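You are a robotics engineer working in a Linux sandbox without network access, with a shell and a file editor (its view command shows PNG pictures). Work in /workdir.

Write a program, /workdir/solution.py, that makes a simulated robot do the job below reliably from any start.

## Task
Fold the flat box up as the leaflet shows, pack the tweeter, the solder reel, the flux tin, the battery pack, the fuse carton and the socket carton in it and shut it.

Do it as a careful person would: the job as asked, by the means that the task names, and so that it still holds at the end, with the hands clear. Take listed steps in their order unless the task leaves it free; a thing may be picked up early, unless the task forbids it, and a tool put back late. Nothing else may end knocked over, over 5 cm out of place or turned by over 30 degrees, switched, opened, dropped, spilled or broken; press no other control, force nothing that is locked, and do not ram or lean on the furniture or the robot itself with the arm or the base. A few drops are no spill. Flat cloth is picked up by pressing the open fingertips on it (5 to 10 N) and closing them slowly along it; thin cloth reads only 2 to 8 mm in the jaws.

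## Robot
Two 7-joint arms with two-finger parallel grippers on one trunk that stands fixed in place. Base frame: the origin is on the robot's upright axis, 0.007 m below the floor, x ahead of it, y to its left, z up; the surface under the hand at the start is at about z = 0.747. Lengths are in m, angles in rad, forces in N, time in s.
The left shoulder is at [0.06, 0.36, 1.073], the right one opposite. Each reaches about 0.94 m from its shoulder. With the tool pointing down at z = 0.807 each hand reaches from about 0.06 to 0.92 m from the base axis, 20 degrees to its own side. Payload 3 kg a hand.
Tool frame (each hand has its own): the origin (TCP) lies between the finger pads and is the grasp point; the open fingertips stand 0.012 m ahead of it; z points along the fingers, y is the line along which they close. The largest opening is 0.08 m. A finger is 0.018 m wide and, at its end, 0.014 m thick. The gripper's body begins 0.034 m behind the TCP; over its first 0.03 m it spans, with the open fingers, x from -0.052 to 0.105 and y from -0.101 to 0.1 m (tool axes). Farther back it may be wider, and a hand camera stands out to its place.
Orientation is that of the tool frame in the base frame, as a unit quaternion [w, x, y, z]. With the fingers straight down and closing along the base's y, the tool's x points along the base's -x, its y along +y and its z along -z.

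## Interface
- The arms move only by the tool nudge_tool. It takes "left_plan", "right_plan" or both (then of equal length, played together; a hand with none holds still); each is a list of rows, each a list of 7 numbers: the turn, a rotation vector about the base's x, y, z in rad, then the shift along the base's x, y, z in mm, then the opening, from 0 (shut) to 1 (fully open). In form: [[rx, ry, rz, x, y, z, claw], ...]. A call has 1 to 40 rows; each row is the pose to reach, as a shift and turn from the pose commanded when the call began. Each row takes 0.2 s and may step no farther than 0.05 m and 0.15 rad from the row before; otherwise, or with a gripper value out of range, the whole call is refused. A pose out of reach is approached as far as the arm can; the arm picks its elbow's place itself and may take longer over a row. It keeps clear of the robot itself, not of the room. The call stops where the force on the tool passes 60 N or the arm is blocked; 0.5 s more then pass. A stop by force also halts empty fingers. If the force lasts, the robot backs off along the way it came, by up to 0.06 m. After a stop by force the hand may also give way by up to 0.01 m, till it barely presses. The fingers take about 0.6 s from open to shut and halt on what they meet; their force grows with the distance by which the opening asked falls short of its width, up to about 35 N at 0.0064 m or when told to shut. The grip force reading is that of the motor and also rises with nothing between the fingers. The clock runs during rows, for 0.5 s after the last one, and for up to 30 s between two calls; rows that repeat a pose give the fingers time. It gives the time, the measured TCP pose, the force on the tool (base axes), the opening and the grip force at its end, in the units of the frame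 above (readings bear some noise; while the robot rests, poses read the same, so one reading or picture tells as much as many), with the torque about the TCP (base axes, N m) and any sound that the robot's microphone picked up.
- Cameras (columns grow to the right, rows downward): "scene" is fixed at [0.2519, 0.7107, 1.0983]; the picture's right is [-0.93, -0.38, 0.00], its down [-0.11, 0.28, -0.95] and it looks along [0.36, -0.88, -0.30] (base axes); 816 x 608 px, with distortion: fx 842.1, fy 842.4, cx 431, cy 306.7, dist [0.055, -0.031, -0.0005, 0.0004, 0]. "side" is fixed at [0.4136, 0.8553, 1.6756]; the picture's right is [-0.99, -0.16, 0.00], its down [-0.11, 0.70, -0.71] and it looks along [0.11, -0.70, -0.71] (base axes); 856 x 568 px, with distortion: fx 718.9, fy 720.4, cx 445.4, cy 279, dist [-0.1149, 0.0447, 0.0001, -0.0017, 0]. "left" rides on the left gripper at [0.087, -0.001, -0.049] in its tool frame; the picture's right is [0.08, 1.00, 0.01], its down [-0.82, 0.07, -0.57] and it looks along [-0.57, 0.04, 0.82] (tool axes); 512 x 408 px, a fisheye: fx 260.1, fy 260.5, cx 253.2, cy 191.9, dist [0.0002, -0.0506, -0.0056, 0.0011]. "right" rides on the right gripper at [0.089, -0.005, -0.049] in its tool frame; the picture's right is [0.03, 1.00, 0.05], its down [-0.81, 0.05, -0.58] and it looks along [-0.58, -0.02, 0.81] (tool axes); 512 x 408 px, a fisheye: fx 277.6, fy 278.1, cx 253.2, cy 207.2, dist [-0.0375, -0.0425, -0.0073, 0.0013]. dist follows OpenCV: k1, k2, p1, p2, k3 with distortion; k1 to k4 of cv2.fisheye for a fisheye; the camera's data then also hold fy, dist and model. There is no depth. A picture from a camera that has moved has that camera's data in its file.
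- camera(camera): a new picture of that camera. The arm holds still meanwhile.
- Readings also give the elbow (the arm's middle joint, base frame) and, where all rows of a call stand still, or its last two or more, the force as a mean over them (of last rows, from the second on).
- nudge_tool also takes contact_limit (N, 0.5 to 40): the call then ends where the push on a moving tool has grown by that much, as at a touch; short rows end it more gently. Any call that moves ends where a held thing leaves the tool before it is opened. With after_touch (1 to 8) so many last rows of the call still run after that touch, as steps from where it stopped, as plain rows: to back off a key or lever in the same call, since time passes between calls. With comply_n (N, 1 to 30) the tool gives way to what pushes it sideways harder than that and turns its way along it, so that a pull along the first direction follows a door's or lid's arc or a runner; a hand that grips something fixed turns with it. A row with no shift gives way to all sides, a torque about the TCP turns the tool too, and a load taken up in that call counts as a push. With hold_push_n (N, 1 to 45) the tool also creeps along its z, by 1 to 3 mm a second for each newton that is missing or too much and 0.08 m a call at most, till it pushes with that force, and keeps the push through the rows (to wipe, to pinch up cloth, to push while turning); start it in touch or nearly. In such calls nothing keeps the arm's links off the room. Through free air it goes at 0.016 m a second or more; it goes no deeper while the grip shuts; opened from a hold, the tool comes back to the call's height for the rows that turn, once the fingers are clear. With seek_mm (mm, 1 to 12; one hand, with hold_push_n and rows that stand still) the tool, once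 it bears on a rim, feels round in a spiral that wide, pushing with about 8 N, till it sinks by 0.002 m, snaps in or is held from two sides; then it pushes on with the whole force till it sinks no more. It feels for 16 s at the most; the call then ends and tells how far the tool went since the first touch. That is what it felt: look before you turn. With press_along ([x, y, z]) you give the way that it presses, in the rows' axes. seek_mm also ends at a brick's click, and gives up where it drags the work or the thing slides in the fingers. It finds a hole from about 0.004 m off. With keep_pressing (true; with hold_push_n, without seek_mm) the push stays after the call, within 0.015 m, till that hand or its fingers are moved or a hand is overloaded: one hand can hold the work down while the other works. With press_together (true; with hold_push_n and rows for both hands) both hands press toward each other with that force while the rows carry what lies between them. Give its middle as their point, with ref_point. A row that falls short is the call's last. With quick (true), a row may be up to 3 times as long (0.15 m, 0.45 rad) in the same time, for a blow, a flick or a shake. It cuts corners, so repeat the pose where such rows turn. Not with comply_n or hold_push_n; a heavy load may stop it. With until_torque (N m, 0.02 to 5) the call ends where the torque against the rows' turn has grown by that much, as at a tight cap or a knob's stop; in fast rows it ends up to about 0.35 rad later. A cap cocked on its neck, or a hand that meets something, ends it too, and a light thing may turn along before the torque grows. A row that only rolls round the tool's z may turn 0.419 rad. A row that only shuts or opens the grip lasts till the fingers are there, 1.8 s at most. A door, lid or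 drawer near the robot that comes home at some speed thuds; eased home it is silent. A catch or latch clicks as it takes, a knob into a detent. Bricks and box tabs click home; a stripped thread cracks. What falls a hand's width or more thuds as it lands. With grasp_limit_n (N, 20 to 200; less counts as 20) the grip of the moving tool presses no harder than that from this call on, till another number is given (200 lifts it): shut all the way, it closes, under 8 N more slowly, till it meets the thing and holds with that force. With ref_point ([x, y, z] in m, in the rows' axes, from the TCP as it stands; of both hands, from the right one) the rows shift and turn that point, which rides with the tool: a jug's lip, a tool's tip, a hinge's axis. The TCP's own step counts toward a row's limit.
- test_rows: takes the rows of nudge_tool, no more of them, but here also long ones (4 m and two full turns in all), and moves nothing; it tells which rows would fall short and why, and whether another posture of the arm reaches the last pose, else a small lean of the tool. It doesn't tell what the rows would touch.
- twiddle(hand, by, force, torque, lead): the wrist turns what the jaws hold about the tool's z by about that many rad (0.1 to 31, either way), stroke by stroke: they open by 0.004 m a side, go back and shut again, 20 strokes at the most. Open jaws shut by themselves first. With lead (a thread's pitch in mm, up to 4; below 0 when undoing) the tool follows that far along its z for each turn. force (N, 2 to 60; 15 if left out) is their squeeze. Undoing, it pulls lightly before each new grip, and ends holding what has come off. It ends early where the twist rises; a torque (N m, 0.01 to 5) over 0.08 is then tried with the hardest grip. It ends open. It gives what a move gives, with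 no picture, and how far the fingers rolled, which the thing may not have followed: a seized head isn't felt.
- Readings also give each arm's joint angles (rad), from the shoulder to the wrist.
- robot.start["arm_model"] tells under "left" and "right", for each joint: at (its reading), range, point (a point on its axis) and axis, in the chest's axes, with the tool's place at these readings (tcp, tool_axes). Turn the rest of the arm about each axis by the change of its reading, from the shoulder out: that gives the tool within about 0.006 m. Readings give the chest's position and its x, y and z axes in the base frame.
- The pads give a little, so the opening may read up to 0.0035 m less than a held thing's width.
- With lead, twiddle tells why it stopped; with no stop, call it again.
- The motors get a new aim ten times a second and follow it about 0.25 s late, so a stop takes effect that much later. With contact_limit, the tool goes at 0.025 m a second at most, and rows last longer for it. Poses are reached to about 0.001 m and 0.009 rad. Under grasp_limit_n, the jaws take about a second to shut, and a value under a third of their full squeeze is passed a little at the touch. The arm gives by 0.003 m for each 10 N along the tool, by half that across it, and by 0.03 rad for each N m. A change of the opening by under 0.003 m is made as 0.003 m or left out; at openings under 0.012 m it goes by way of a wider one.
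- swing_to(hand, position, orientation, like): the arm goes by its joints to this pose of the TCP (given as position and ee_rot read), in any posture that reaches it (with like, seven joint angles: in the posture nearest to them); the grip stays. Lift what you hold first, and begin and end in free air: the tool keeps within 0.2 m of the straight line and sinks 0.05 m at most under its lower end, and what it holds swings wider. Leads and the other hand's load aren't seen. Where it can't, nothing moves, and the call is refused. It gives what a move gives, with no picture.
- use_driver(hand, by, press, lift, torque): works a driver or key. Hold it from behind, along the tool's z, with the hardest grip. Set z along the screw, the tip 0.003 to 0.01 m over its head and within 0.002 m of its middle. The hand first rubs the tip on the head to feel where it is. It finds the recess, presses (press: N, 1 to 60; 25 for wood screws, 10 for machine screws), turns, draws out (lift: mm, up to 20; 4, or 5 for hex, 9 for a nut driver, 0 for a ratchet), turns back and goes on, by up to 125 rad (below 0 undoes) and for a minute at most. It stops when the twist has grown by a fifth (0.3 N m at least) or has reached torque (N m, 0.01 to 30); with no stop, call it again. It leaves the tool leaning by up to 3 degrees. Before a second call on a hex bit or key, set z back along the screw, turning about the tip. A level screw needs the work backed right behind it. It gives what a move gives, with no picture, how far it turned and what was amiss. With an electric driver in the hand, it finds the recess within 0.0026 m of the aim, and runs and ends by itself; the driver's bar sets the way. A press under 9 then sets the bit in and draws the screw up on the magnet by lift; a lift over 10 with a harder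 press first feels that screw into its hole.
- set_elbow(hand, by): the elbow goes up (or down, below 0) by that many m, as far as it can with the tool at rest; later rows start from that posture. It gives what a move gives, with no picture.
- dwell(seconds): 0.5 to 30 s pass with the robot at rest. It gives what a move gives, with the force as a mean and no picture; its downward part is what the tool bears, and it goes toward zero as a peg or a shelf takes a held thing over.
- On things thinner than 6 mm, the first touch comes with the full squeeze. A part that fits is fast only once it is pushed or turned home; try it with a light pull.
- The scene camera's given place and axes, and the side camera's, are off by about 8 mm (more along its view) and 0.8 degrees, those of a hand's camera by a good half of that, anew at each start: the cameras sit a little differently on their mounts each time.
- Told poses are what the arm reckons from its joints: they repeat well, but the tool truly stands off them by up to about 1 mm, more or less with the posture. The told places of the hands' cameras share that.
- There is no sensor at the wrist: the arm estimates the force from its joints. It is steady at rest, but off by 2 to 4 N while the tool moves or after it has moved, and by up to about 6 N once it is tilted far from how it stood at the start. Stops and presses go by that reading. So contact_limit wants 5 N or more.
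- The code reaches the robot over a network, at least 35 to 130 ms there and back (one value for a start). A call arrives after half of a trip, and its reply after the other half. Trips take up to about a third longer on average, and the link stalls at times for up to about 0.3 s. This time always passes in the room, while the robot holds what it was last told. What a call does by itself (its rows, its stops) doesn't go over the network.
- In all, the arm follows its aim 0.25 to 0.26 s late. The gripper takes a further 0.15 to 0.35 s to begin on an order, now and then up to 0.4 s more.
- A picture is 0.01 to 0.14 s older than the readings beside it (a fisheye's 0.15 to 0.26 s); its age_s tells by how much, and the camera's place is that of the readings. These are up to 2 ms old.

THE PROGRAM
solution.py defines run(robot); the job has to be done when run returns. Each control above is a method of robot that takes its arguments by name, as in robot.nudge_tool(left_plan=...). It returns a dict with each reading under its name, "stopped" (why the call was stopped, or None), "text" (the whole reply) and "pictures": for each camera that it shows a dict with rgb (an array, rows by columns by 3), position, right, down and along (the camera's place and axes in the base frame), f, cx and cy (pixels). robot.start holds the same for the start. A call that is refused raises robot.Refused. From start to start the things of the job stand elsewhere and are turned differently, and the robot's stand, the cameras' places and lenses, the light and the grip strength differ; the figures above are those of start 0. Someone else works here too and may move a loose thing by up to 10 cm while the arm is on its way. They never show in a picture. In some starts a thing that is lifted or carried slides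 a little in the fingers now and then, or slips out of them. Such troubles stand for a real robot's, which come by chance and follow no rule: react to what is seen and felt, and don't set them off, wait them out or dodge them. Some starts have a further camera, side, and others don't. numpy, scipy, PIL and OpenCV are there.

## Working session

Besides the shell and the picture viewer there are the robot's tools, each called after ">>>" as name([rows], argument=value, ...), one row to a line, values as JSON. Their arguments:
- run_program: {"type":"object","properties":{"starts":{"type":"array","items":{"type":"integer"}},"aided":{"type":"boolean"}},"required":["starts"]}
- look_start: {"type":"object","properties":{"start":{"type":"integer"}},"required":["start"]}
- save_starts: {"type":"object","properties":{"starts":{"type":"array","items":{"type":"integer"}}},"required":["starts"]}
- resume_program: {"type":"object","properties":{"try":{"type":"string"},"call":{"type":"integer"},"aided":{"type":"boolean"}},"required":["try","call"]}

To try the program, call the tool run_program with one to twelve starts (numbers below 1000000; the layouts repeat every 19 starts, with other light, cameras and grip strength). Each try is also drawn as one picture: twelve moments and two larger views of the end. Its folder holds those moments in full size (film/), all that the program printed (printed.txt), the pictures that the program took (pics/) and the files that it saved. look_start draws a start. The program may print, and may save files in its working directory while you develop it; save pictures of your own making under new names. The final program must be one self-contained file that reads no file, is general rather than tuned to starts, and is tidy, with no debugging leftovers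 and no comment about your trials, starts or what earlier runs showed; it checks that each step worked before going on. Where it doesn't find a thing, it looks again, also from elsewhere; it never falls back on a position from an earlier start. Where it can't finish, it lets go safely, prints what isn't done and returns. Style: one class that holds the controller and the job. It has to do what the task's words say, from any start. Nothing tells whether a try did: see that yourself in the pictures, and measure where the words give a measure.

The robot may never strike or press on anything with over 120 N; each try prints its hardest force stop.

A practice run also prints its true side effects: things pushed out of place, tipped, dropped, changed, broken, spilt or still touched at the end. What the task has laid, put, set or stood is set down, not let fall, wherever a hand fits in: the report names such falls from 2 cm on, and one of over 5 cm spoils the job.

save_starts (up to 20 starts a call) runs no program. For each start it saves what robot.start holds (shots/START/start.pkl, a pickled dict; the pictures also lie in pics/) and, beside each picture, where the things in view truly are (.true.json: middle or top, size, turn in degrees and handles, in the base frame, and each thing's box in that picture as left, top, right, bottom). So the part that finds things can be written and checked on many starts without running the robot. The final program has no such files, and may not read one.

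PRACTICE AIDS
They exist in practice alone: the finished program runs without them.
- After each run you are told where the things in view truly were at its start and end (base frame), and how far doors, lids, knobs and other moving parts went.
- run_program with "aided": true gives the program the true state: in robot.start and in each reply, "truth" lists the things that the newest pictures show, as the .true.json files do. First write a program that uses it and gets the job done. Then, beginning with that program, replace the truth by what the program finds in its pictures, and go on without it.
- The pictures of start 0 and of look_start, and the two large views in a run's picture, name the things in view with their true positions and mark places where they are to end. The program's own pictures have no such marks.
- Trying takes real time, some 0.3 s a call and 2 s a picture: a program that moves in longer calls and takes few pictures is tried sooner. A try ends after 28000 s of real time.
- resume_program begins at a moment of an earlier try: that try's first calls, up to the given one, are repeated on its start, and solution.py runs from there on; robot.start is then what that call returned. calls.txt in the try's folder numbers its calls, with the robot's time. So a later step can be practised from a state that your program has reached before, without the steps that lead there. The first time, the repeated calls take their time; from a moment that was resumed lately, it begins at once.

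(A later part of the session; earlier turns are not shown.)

```bash
cd /workdir/dev; wc -l job.py geo.py; grep -n "def " job.py; ./S 099
```

```text
  919 job.py
  430 geo.py
 1349 total
17:def facing(heading, lean_x=0, lean_y=0):
22:def pose_to_base(frame, pose):
28:def raised(pose, by):
32:def opened(pose, gap):
36:def turn_between(a, b):
40:def blend(a, b, share):
44:def tcp_of(pose):
48:def pusher(heading, through=(0, 0, 0), finger=1, usual_sway=0):
53:    def pose(out, z, gap=WIDE, lean=0, sway=usual_sway, twist=0):
60:def on_face(crease, radius, angle):
65:def on_lid(back, lid, along, inside):
72:def on_front_wall(tilt=0):
77:def pushing(y, z, lean, x=0):
83:def at_lid_end(slope, length, depth):
90:def at_near_wing(out, back, lid):
96:def astride_far_wing(out, back, lid, along=122, slant=15):
106:def on_top(lid, along=55):
111:def room(obstacles, pose):
122:def arm_points(model, joints):
131:def from_shoulder(hand, points):
137:def rim_of(frame, size):
151:def within(zones, frame, points, margin):
177:    def __init__(self, robot):
192:    def measured(self, hand):
197:    def move(self, ways, step=40, **options):
218:    def work(self, ways, step=40, **options):
222:    def lower(self, poses):
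227:    def hover(self, poses):
233:    def come_down(self, poses):
241:    def rise(self):
247:    def spread(self, hand):
250:    def tuck_elbow(self, hand):
252:        def misfit(angles):
264:    def wait(self, seconds):
267:    def achieve(self, task, step, *arguments):
278:    def back_off(self):
285:    def look_from(self, poses):
298:    def look_around(self):
305:    def gauge_height(self):
321:    def survey(self):
341:    def spot_parts(self, views, ruled_out=()):
351:    def inspect(self):
369:    def close_up(self, hand, place):
379:    def refit(self, view, name, span):
387:    def sight(self, name):
408:    def take(self, hand, name):
434:    def close_gently(self, hand, width):
455:    def carry(self, hand, name, goal):
479:    def clear_away(self, name):
480:        def harmless():
491:    def obstacles(self, but):
499:    def clutter(self, frame, low, high):
502:    def work_place(self):
507:        def frame(depth, y):
511:        def cost(place):
518:    def in_the_way(self, points, margin):
523:    def off_station(self):
526:    def make_room(self):
535:    def set_aside(self, hand, name):
551:    def slide_box(self):
553:        def beside(off, z):
576:    def move_back(self):
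584:    def pin(self, hand, pose, force=20):
593:    def crease(self, spans, fold, *arguments):
605:    def keep_station(self):
611:    def raise_edge(self, hand, pose, crease, length, top=48, tilt=3):
628:    def side_pusher(self, hand, y, stagger=0, swivel=0):
633:    def fold_side(self, s, y, crease, length):
647:    def set_sides(self):
656:    def pin_floor(self, force=20):
659:    def pin_front_wall(self, x):
662:    def grip_front_wall(self):
668:    def fold_ear(self, name, top):
674:        def pose(angle, off=0):
693:    def lock_front(self):
707:    def unfold_front(self):
718:    def fold_front(self):
737:    def press_tabs(self):
755:    def squeeze(self, way, force=200):
764:    def fold_back(self):
776:    def lay_out_lid(self):
789:    def fold_flap(self):
806:    def stowed(self, name):
813:    def stow(self, name):
825:    def pack(self):
835:    def shut(self):
848:    def tuck_wings(self):
850:        def both(*bends):
874:    def tuck_flap(self):
890:    def steps(self):
910:    def run(self):
== 099_start3
 ! 946 press_tabs (left: the held thing left the tool; the commanded pose is now the |1213 #7 0.00 in=39/0 to=15/0 fr=13/0|
```

```bash
cd /workdir/dev; cat F; cat R; cat build.py
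```

```text
#!/bin/bash
/workdir/dev/L $1 $2 $3 | sed 's/fold_front://; s/press_tabs:/p/; s/raise_edge:/re/; s/ y-\?0//; s/ fe[+-]=[0-9]*//g; s/-0\b/0/g'
#!/bin/bash
# R state:first:last[:split] ...  -> resume script that picks the state by the robot's clock
cat > /workdir/solution.py <<EOF
import sys; sys.path.insert(0,'/workdir/dev')
from wrap import *
def run(robot):
    job.ATTEMPTS=3
    st,a,b,*sp=min((x.split(':') for x in '$*'.split()),key=lambda x:abs(pickle.load(open(f'/workdir/runs/{x[0]}.pkl','rb'))['reply']['clock']-robot.start['clock']))
    j=Dev(robot,st); j.split=int(sp[0]) if sp else 0
    try: j.go(int(a),int(b))
    except (RuntimeError,TimeoutError) as e: print(e)
EOF
g=open('/workdir/dev/geo.py').read(); j=open('/workdir/dev/job.py').read().replace('from geo import *\n','')
open('/workdir/solution.py','w').write('"""Folds a flat mailer box as its leaflet shows, packs six parts in it and shuts it."""\n'+g.rstrip()+'\n'+j.rstrip()+'\n\n\ndef run(robot):\n    Job(robot).run()\n')
```

```bash
cd /workdir/dev; sed -n 1,480p job.py
```

```text
from geo import *


# ---------------------------------------------------------------- poses of a hand
# A pose is (the place between the fingertips, the tool's axes, the opening).

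TIP = 12.0  # from the TCP to the fingertips
FINGER = 13.5  # from a finger's pad to its back
NARROW, WIDE = 22, 80
SHOULDERS = {'left': np.array([60, 360, 0]), 'right': np.array([60, -360, 0])}
ELBOW_Y = {'left': 480, 'right': -340}

# sway and twist of a finger whose corners take turns to bite an edge and to raise it
WALK = [(0, 10), (10, 10), (10, 0), (10, -10), (-10, -10), (-10, 0), (-10, 10), (0, 10)]


def facing(heading, lean_x=0, lean_y=0):
    """Tool axes with the fingers down: where the camera's side heads, and how the hand leans toward x and y."""
    return turn(Y, lean_x) @ turn(X, -lean_y) @ turn(Z, heading) @ np.diag([1.0, -1, -1])


def pose_to_base(frame, pose):
    tip, tool, gap = pose
    axes = axes_of(frame)
    return to_base(frame, tip), axes @ tool * [1, np.linalg.det(axes), 1], gap


def raised(pose, by):
    return pose[0] + by * Z, *pose[1:]


def opened(pose, gap):
    return *pose[:2], gap


def turn_between(a, b):
    return Rotation.from_matrix(b[1] @ a[1].T).as_rotvec()


def blend(a, b, share):
    return a[0] + (b[0] - a[0]) * share, turn(turn_between(a, b), np.degrees(share)) @ a[1], a[2] + (b[2] - a[2]) * share


def tcp_of(pose):
    return pose[0] - TIP * pose[1][:, 2]


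def pusher(heading, through=(0, 0, 0), finger=1, usual_sway=0):
    """Poses that set one finger's back against the box, by its distance out from a point and its height."""
    upright = facing(heading)
    along, inward = upright[:, 0], finger * upright[:, 1]

    def pose(out, z, gap=WIDE, lean=0, sway=usual_sway, twist=0):
        tool = turn(np.cross(along, inward), twist) @ turn(np.cross(Z, inward), lean) @ turn(np.cross(along, Z), sway) @ upright
        return through - out * inward + z * Z - finger * (FINGER + gap / 2) * tool[:, 1], tool, gap

    return pose


def on_face(crease, radius, angle):
    """Distance out and height of a point on the outer face of a panel that is folded by this angle."""
    return crease + radius * cosd(angle) + CARD / 2 * sind(angle), radius * sind(angle) + CARD / 2 * (1 - cosd(angle))


def on_lid(back, lid, along, inside):
    """y and z of a point that rides on the lid."""
    slope = back + lid
    return (81.5 + 45 * cosd(back) + along * cosd(slope) - inside * sind(slope),
            CARD / 2 + 45 * sind(back) + along * sind(slope) + inside * cosd(slope))


def on_front_wall(tilt=0):
    """A grip on the front wall that tilts the box over its front edge."""
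    return -83 * Y + turn(X, tilt) @ [0, 5, 22], turn(X, tilt) @ facing(0), 0


def pushing(y, z, lean, x=0):
    """The fingertips push along y at this place, while the hand leans away."""
    tool = facing(90 * np.sign(lean), 0, lean)
    return np.array([x, y, z]) + 9 * tool[:, 0], tool, WIDE


def at_lid_end(slope, length, depth):
    """A finger bears the lid's end at this slope. It must not drag downward, which would bend the lid and not the back wall."""
    lid, slant = np.interp(slope, (0, 60, 117), (0, 24, 35)), min(18, 90 - slope)
    y, z = on_lid(slope - lid, lid, length, -CARD / 2)
    return pushing(y - 3 - depth * sind(slant), max(z - depth * cosd(slant), 10), 18, -100)


def at_near_wing(out, back, lid):
    """A finger's back holds the near wing in."""
    tool = turn(Z, -20) @ facing(-90, np.interp(back + lid, (100, 150), (25, 16)))
    return np.array([out, *on_lid(back, lid, 122, 20)]) - tool @ [9, FINGER + WIDE / 2, 0], tool, WIDE


def astride_far_wing(out, back, lid, along=122, slant=15):
    """One pad holds the far wing in, while the other fingertip bears on the lid."""
    rise = min(90, 180 - back - lid)
    across = np.array([cosd(slant), sind(slant) * sind(rise), sind(slant) * cosd(rise)])
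    down = unit(across * across[2] - Z)
    tool = np.column_stack([np.cross(across, down), across, down])
    bearing = np.array([WIDE * cosd(slant) - out, *on_lid(back, lid, along, -CARD / 2)])
    return bearing + tool @ [9, -WIDE / 2, 0], tool, WIDE


def on_top(lid, along=55):
    """A fingertip holds the lid down at this bend."""
    return astride_far_wing(105, 90, lid, along, 0)


def room(obstacles, pose):
    """How far the hand stays from the obstacles, which are given by points on their tops."""
    tip, tool, gap = pose
    near = obstacles[(np.linalg.norm((obstacles - tip)[:, :2], axis=1) < 180) & (obstacles[:, 2] > tip[2] - .5)]
    points = (np.concatenate([np.minimum(near, [np.inf, np.inf, tip[2] + up]) for up in (15, 55, 130)]) - tip) @ tool
    points[:, 1] = abs(points[:, 1])
    blocks = [((-9, gap / 2, -46), (9, gap / 2 + FINGER, 0)), ((-10, gap / 2, -46), (10, gap / 2 + 28, -28)),
              ((-32, 0, -300), (32, 101, -46)), ((-55, 0, -300), (114, 35, -46))]
    return min(np.linalg.norm(points - np.clip(points, *block), axis=1).min(initial=99) for block in blocks)


def arm_points(model, joints):
    """Three points that ride on the tool, and the elbow, for these joint angles."""
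    points = np.array(model['tcp']) + np.eye(3) / 5
    for k in range(6, -1, -1):
        pivot = np.array(model['point'][k])
        points = (np.array([*points, *[pivot] * (k == 3)]) - pivot) @ turn(model['axis'][k], np.degrees(joints[k] - model['at'][k])).T + pivot
    return 1000 * points


def from_shoulder(hand, points):
    """How far these points lie from a shoulder, seen from above, and the heading back to it."""
    x, y, _ = np.moveaxis(SHOULDERS[hand] - points[..., :3], -1, 0)
    return np.hypot(x, y), np.degrees(np.arctan2(y, x))


def rim_of(frame, size):
    """Points round the top of a part, which is a disc where its length and width agree."""
    ring = np.array([[cosd(a), sind(a), 2] for a in range(0, 360, 15)])
    if size[0] != size[1]:
        ring[:, :2] /= abs(ring[:, :2]).max(1, keepdims=True)
    return to_base(frame, ring * size / 2)


# half width, least y and greatest y of the room that box and fingers need on the bench, and the hands above it
MOVING_ZONES = [(145, -180, 322), (15, -234, 376)]
FOLDING_ZONES = MOVING_ZONES + [(200, -50, 50), (190, 170, 270), (47, 300, 380)], [(272, -70, 70), (260, 150, 290), (60, -330, 470)]
SHUTTING_ZONES = [(150, -90, 330)], [(200, -150, 420)]


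def within(zones, frame, points, margin):
    x, y, _ = np.moveaxis(to_frame(frame, points), -1, 0)
    return np.any([np.hypot(np.maximum(abs(x) - half, 0), y - np.clip(y, low, high)) < margin
                   for half, low, high in zones], axis=0)


# the angles between which creases come to rest
UPRIGHT = dict.fromkeys(('side+', 'side-'), (68, 100))
LATCHED = dict.fromkeys(('front', 'top', 'inner', 'side+', 'side-', 'front ear+', 'front ear-'), (80, 100))
SHUT = dict.fromkeys(('back', 'lid', 'flap', 'wing+', 'wing-'), (80, 100))

ATTEMPTS = 7
IN_REACH = np.array([600, 0, 740, 180.0])  # the middle of the region that is searched for the blank
ROUGH_SIZE = np.array([56, 56, 23])  # holds any part, however it is turned
# where each part is to lie in the box, and the heading that keeps the fingers clear of the ears there
SLOTS = {'tweeter': (0, 42, 0), 'solder reel': (-50, 40, -35), 'flux tin': (50, 40, 35),
         'battery pack': (0, -22, 0), 'fuse carton': (59, -22, 0), 'socket carton': (-59, -22, 0)}


class Job:
    """Folds the box, packs it and shuts it. Lengths are in mm and angles in degrees.

    In the box's frame, y points to the lid and x to the robot. The fore hand is the one at the front wall,
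    the aft hand the one at the lid. A step that goes wrong raises RuntimeError.
    """

    def __init__(self, robot):
        self.robot, self.reply, self.arms = robot, robot.start, robot.start['arm_model']
        self.aim = {hand: self.measured(hand) for hand in HANDS}
        self.clicks, self.lid_height, self.loose = 0, np.inf, tuple(PARTS)
        self.made = self.hindered = False
        self.seats = {hand: np.zeros(6) for hand in HANDS}
        self.whites = {hand: np.ones(3) for hand in HANDS}
        self.fore, self.aft = HANDS
        self.box = IN_REACH.copy()
        self.station = self.bench = self.wood = self.heights = None
        self.angles = dict.fromkeys(PANELS, 0.0)
        self.views, self.balked, self.parts, self.at_hand = [], [], {}, {}

    # ------------------------------------------------------------ controller

    def measured(self, hand):
        w, *xyz = self.reply[hand + '_ee_rot']
        tool = Rotation.from_quat([*xyz, w]).as_matrix()
        return 1000 * np.array(self.reply[hand + '_position']) + TIP * tool[:, 2], tool, 1000 * self.reply[hand + '_finger_gap']

    def move(self, ways, step=40, **options):
        """Takes the hands, in time with each other, through their poses in the base frame; step is a row's length."""
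        rows, last, self.views = [], self.aim, []
        for k in range(max(map(len, ways.values()))):
            goal = {hand: way[min(k, len(way) - 1)] for hand, way in ways.items()}
            count = max(max(np.linalg.norm(goal[hand][0] - last[hand][0]) / step,
                            np.linalg.norm(turn_between(last[hand], goal[hand])) / .145) for hand in ways)
            rows += [{hand: blend(last[hand], goal[hand], share) for hand in ways}
                     for share in np.linspace(0, 1, int(count - 1e-6) + 2)[1:]]
            last = goal
        for first in range(0, len(rows), 40):
            part = rows[first:first + 40]
            plans = {hand + '_plan': [np.r_[turn_between(self.aim[hand], row[hand]), tcp_of(row[hand]) - tcp_of(self.aim[hand]),
                                            np.clip(row[hand][2] / WIDE, 0, 1)].tolist() for row in part] for hand in ways}
            self.reply = self.robot.nudge_tool(**plans, **options)
            self.aim.update(part[-1])
            self.clicks += sum(line.count('click') for line in self.reply['text'].splitlines() if line.startswith('heard'))
            if self.reply['stopped'] or 'out of reach' in self.reply['text']:
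                self.aim = {hand: opened(self.measured(hand), self.aim[hand][2]) for hand in HANDS}
                raise RuntimeError(self.reply['stopped'] or 'out of reach')

    def work(self, ways, step=40, **options):
        """As move, with the poses in the box's frame."""
        self.move({hand: [pose_to_base(self.box, pose) for pose in way] for hand, way in ways.items()}, step, **options)

    def lower(self, poses):
        """Lowers the hands to their poses, feeling for anything in the way."""
        self.move({hand: [raised(pose, 28)] for hand, pose in poses.items()}, 11)
        self.move({hand: [pose] for hand, pose in poses.items()}, 5, contact_limit=12)

    def hover(self, poses):
        """Brings the hands over their poses, clear of the work."""
        self.move({hand: [raised(pose, self.box[2] + 95 - pose[0][2])] for hand, pose in poses.items()})
        for hand in poses:
            self.tuck_elbow(hand)

    def come_down(self, poses):
        """Brings the hands from above to these poses in the box's frame."""
        poses = {hand: pose_to_base(self.box, pose) for hand, pose in poses.items()}
        self.hover(poses)
        self.hindered = True
        self.lower(poses)
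        self.hindered = False

    def rise(self):
        """Lets go and lifts both hands straight up, clear of the work."""
        self.move({hand: [raised(opened(pose, min(self.measured(hand)[2] + 10, WIDE)), by)
                          for by in (0, 0, 0, max(self.box[2] + 110 - pose[0][2], 0))]
                   for hand, pose in self.aim.items()}, 12, grasp_limit_n=200)

    def spread(self, hand):
        self.move({hand: [opened(self.aim[hand], WIDE)] * 6})

    def tuck_elbow(self, hand):
        """In free air, brings an elbow back to where it keeps off the other arm and the wall; in stages, lest the hand stray."""
        def misfit(angles):
            *points, elbow = arm_points(self.arms[hand], angles)
            return np.r_[(points - held).ravel(), (elbow[1] - ELBOW_Y[hand]) / 100, (angles - plain)[:5:2]]

        joints = np.array(self.reply[hand + '_joint angles'])
        held, plain = arm_points(self.arms[hand], joints)[:3], np.array([.2, .4, .1, 2.2, 0, .6, joints[6]])
        goal = least_squares(misfit, plain, ftol=1e-3).x
        *xyz, w = Rotation.from_matrix(self.aim[hand][1]).as_quat().tolist()
        for like in np.linspace(joints, goal, int(abs(goal - joints).max() / .45 + 1.35))[1:]:
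            self.reply = self.robot.swing_to(hand=hand, position=(tcp_of(self.aim[hand]) / 1000).tolist(),
                                             orientation=[w, *xyz], like=like.tolist())

    def wait(self, seconds):
        self.reply = self.robot.dwell(seconds=seconds)

    def achieve(self, task, step, *arguments):
        """Repeats a step, which looks before it acts, till it finds that nothing is left for it to do."""
        for _ in range(ATTEMPTS):
            try:
                if step(*arguments):
                    return
            except (RuntimeError, ValueError, self.robot.Refused) as setback:
                print(f'Setback in {task}: {setback}')
                self.back_off()
        raise TimeoutError(task)

    def back_off(self):
        with suppress(RuntimeError, self.robot.Refused):
            self.rise()
        for hand in HANDS:
            with suppress(self.robot.Refused):
                self.tuck_elbow(hand)

    def look_from(self, poses):
        self.move({hand: [pose] * 3 for hand, pose in poses.items()})
        views = []
        for hand in poses:
            pose = self.measured(hand)
            picture = self.robot.camera(camera=hand)['pictures'][hand]
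            views.append({**make_view(picture, tcp_of(pose), *pose[1:], self.seats[hand]), 'white': self.whites[hand]})
        for hand in poses:
            self.tuck_elbow(hand)
        return views

    # ------------------------------------------------------------ finding things

    def look_around(self):
        views = []
        for x, ys, z, heading, tilt in ((450, (400, -300), 1070, 0, 15), (600, (270, -270), 1050, 25, 20), (520, (170, -170), 1020, -65, 5)):
            views += self.look_from({hand: (np.array([x, y, z]), turn(Z, np.sign(y) * heading) @ facing(180, tilt), WIDE)
                                     for hand, y in zip(HANDS, ys)})
        return views

    def gauge_height(self):
        """Feels for the blank's top with both hands."""
        heights = []
        poses = {self.fore: (np.array([0, -115, 14]), facing(0), 0), self.aft: (np.array([-60, 200, 14]), facing(0), 0)}
        self.come_down(poses)
        for depth in range(3, 34, 3):
            self.work({hand: [raised(pose, -depth)] for hand, pose in poses.items()})
            for hand in list(poses):
                if self.measured(hand)[0][2] > self.aim[hand][0][2] + 2.5:
                    heights.append(self.measured(hand)[0][2] - CARD)
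                    del poses[hand]
            if not poses:
                self.box[2] = np.mean(heights)
                return self.rise()
        raise RuntimeError('the blank was not felt')

    def survey(self):
        """Finds the blank, which also serves to calibrate the cameras, and charts the bench."""
        views = self.look_around()
        self.box = find_box(views[2:], IN_REACH, self.angles, (220, 300), np.arange(-90, 270, 6))
        self.box = fit_box(views, self.box, self.angles, calibrate=True)[0]
        if agreement(views, self.box, self.angles) < .75:
            raise RuntimeError('the flat box was not found')
        self.fore, self.aft = HANDS if cosd(self.box[3]) < 0 else HANDS[::-1]
        self.gauge_height()
        self.box = fit_box(views, self.box, self.angles, calibrate=True, level=False, reaches=(6, 4, 3))[0]
        card = to_base(self.box, lattice(np.linspace(-80, 80, 9), np.linspace(-160, 260, 20), [CARD])[:, :, 0])
        for k, hand in enumerate(HANDS):
            self.whites[hand][:] = np.nanmedian([sample(view['rgb'], project(view, card)) for view in views[k::2]], axis=(0, 1, 2))
        self.wood, self.bench, self.heights = chart_bench(views, self.box)
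        self.spot_parts(views)
        for place, _ in self.parts.values():
            self.heights[(np.linalg.norm((CELLS - place[:3])[..., :2], axis=2) < 48) & (self.heights < TALL)] = 0
        self.views, self.station = views, self.work_place()
        return True

    def spot_parts(self, views, ruled_out=()):
        """Notes the rough places of the parts that were unknown or have been moved."""
        free = (morph(self.heights >= TALL, cv2.MORPH_DILATE, 9) == 0) & (to_frame(self.bench, CELLS)[..., 0] < -10)
        free &= (CELLS[..., 0] < 960) & (abs(CELLS[..., 1]) < 620)
        for place in ruled_out:
            free &= np.linalg.norm((CELLS - place[:3])[..., :2], axis=2) > 30
        for name, place in find_parts(views, self.wood, free, self.box[2]).items():
            if name not in self.parts or np.linalg.norm(self.parts[name][0][:3] - place) > 25:
                self.parts[name] = np.r_[place, 180], ROUGH_SIZE

    def inspect(self):
        """Looks at the box from both ends, for its place and for how far the fold at hand has got."""
        self.views = views = self.views or self.look_from(
            {self.fore: pose_to_base(self.box, ((min(20, self.box[0] - 495), -140, 220), facing(-60), WIDE)),
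             self.aft: pose_to_base(self.box, ((-45, 240, 240), facing(95), WIDE))})
        shapes = [{**self.angles, **{name: (1 - share) * self.angles[name] + share * np.mean(span) for name, span in self.at_hand.items()}}
                  for share in ((0, .5, .8, 1) if self.at_hand else (0,))]
        loose = list({*self.at_hand, *['lid'] * bool(self.angles['lid'])})
        for search in (False, True):
            frames = [find_box(views, self.box, shape, (128, 128), np.arange(-48, 49, 6)) if search else self.box for shape in shapes]
            for _ in range(2):
                frame, angles = max((fit_box(views, *guess, loose) for guess in zip(frames, shapes)), key=lambda fit: support(views, *fit).sum())
                frames = [frame] * len(shapes)
            if agreement(views, frame, angles) > (.5 if search else .75):
                self.box, self.angles = frame, angles
                return
        raise RuntimeError('the box was not found')

    def close_up(self, hand, place):
        """Looks down on this place from close by, with the other hand out of the way."""
        reach, home = from_shoulder(hand, place)
        tip = to_frame(self.bench, SHOULDERS[hand] - turn(Z, home)[:, 0] * np.clip(reach + 20, 300, 760))
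        tip = to_base(self.bench, [tip[0], min(tip[1], -135), 130])
        other = HANDS[hand == 'left']
        self.move({other: [(SHOULDERS[other] * .95 + [380, 0, self.box[2] + 250], facing(180), WIDE)],
                   hand: [(np.r_[self.aim[hand][0][:2], tip[2]], facing(180), WIDE)]})
        return self.look_from({hand: (tip, facing(home), WIDE)})[0]

    def refit(self, view, name, span):
        """Updates a part's frame and size, if it shows in this picture within the span of where it was."""
        others = [place for other, (place, _) in self.parts.items() if other != name]
        found = fit_part(view, name, self.parts[name][0], self.wood, others, span)
        if found:
            self.parts[name] = found
        return bool(found)

    def sight(self, name):
        """Finds a part exactly, and its neighbours: where it was, else in the box, else anywhere. Returns the hand that is over it."""
        ruled_out = []
        for _ in range(7):
            if name not in self.parts and len(ruled_out) == 1:
                self.parts[name] = self.box, ROUGH_SIZE
            if name not in self.parts:
                self.spot_parts(self.look_around(), ruled_out)
            if name in self.parts:
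                place = self.parts[name][0]
                hand = HANDS[int(place[1] < 0)]
                view = self.close_up(hand, place)
                if not self.refit(view, name, 135):
                    ruled_out.append(self.parts.pop(name)[0])
                elif np.linalg.norm(self.parts[name][0][:2] - place[:2]) < 25:
                    for other, (at, _) in self.parts.items():
                        if other != name and np.linalg.norm(at[:2] - place[:2]) < 110:
                            self.refit(view, other, 55)
                    return hand
        raise RuntimeError(f'the {name} was not found')

    def take(self, hand, name):
        """Grips a part where there is most room. Returns whether that grip is fit for packing."""
        place, size = self.parts[name]
        reach, home = from_shoulder(hand, place)
        lean = np.interp(reach, (255, 300, 790, 865), (-14, 0, 0, 16))
        tip, obstacles, grips = place[:3] + 6 * Z, self.obstacles(name), []
        for by in range(0, 360, 10 if size[0] == size[1] else 90):
            swivel, width = abs((place[3] + by - home + 180) % 360 - 180), size[int(by % 180 == 0)]
            for slack in (22, 12) * bool(swivel < (50 if lean else 100)):
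                grip = tip, turn(Z, place[3] + by) @ facing(0, min(lean / cosd(swivel), 18)), width + slack
                balked = sum(np.linalg.norm(tip - other[0]) < 15 and np.linalg.norm(turn_between(grip, other)) < .6 for other in self.balked)
                merit = min(room(obstacles, grip), 12) + slack / 5 - swivel / 50 - 7 * (width > size[1]) - 15 * balked
                grips.append((merit, width, grip))
        _, width, grip = max(grips, key=lambda entry: entry[0])
        self.balked.append(grip)
        self.hover({hand: grip})
        self.lower({hand: grip})
        self.balked.pop()
        if 'carton' in name:
            self.close_gently(hand, width)
        else:
            self.move({hand: [opened(grip, 0)] * 3}, grasp_limit_n=20)
        if abs(self.measured(hand)[2] + 1.5 - width) > 7:
            raise RuntimeError(f'the {name} was missed')
        return not lean and width == size[1]

    def close_gently(self, hand, width):
        """Closes the jaws to less than a millimetre under a carton's true width; beyond that they would crush it.

        They only move by whole millimetres, so each try starts from an opening whose fraction quick orders have changed.
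        """
        pose, widest = self.aim[hand], width + 3.5
        for _ in range(80):
            with suppress(RuntimeError):
                self.move({hand: [opened(raised(pose, 1.5), widest + 11), opened(pose, widest + 4)] * 10}, grasp_limit_n=200)
            self.wait(.7)
            gap = self.measured(hand)[2]
            gap -= np.floor(gap - widest + .75)
            self.move({hand: [opened(pose, gap)] * 3 + [opened(raised(pose, 3), gap)] * 2})
            force = self.reply[hand + '_gripper_force']
            if force > .75:
                return
            widest = min(widest, gap + force / 2)
            if widest < width - 4:
                break
        raise RuntimeError('the carton was missed')

    def carry(self, hand, name, goal):
        """Takes the held part just over what lies between and sets it down, or back where it was if the goal is taken."""
        obstacles = self.obstacles(name)
        obstacles[obstacles[:, 2] >= self.box[2] + TALL, 2] = self.box[2] + 70
        for end in (opened(goal, self.aim[hand][2]), self.aim[hand]):
            way = [blend(self.aim[hand], end, share) for share in np.linspace(0, 1, int(np.linalg.norm(end[0] - self.aim[hand][0]) / 25) + 2)]
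            apart = np.linalg.norm(obstacles[:, :2] - [[tip[:2]] for tip, _, _ in way], axis=2)
            levels = np.max(obstacles[:, 2] - .5 * np.maximum(apart - 55, 0), axis=1, initial=self.box[2] + 12) + 23
            way = [raised(pose, level - pose[0][2]) for pose, level in zip(way, levels)]
            try:
                self.move({hand: way[:1]}, 15)
                self.move({hand: way[1:]})
                self.lower({hand: end})
                break
            except RuntimeError as stop:
                print(f'Carrying the {name}: {stop}')
                if 'left the tool' in str(stop) or np.linalg.norm(self.aim[hand][0] - end[0]) < 10:
                    break
                self.balked.append(end)
        self.parts[name] = np.r_[self.aim[hand][0][:2], self.box[2], 180], ROUGH_SIZE
        free = opened(self.aim[hand], self.measured(hand)[2] + 12)
        self.move({hand: [free] * 3 + [raised(free, 25)]}, 7, grasp_limit_n=200)
        self.move({hand: [raised(free, 90)]}, 20)

    def clear_away(self, name):
        def harmless():
```

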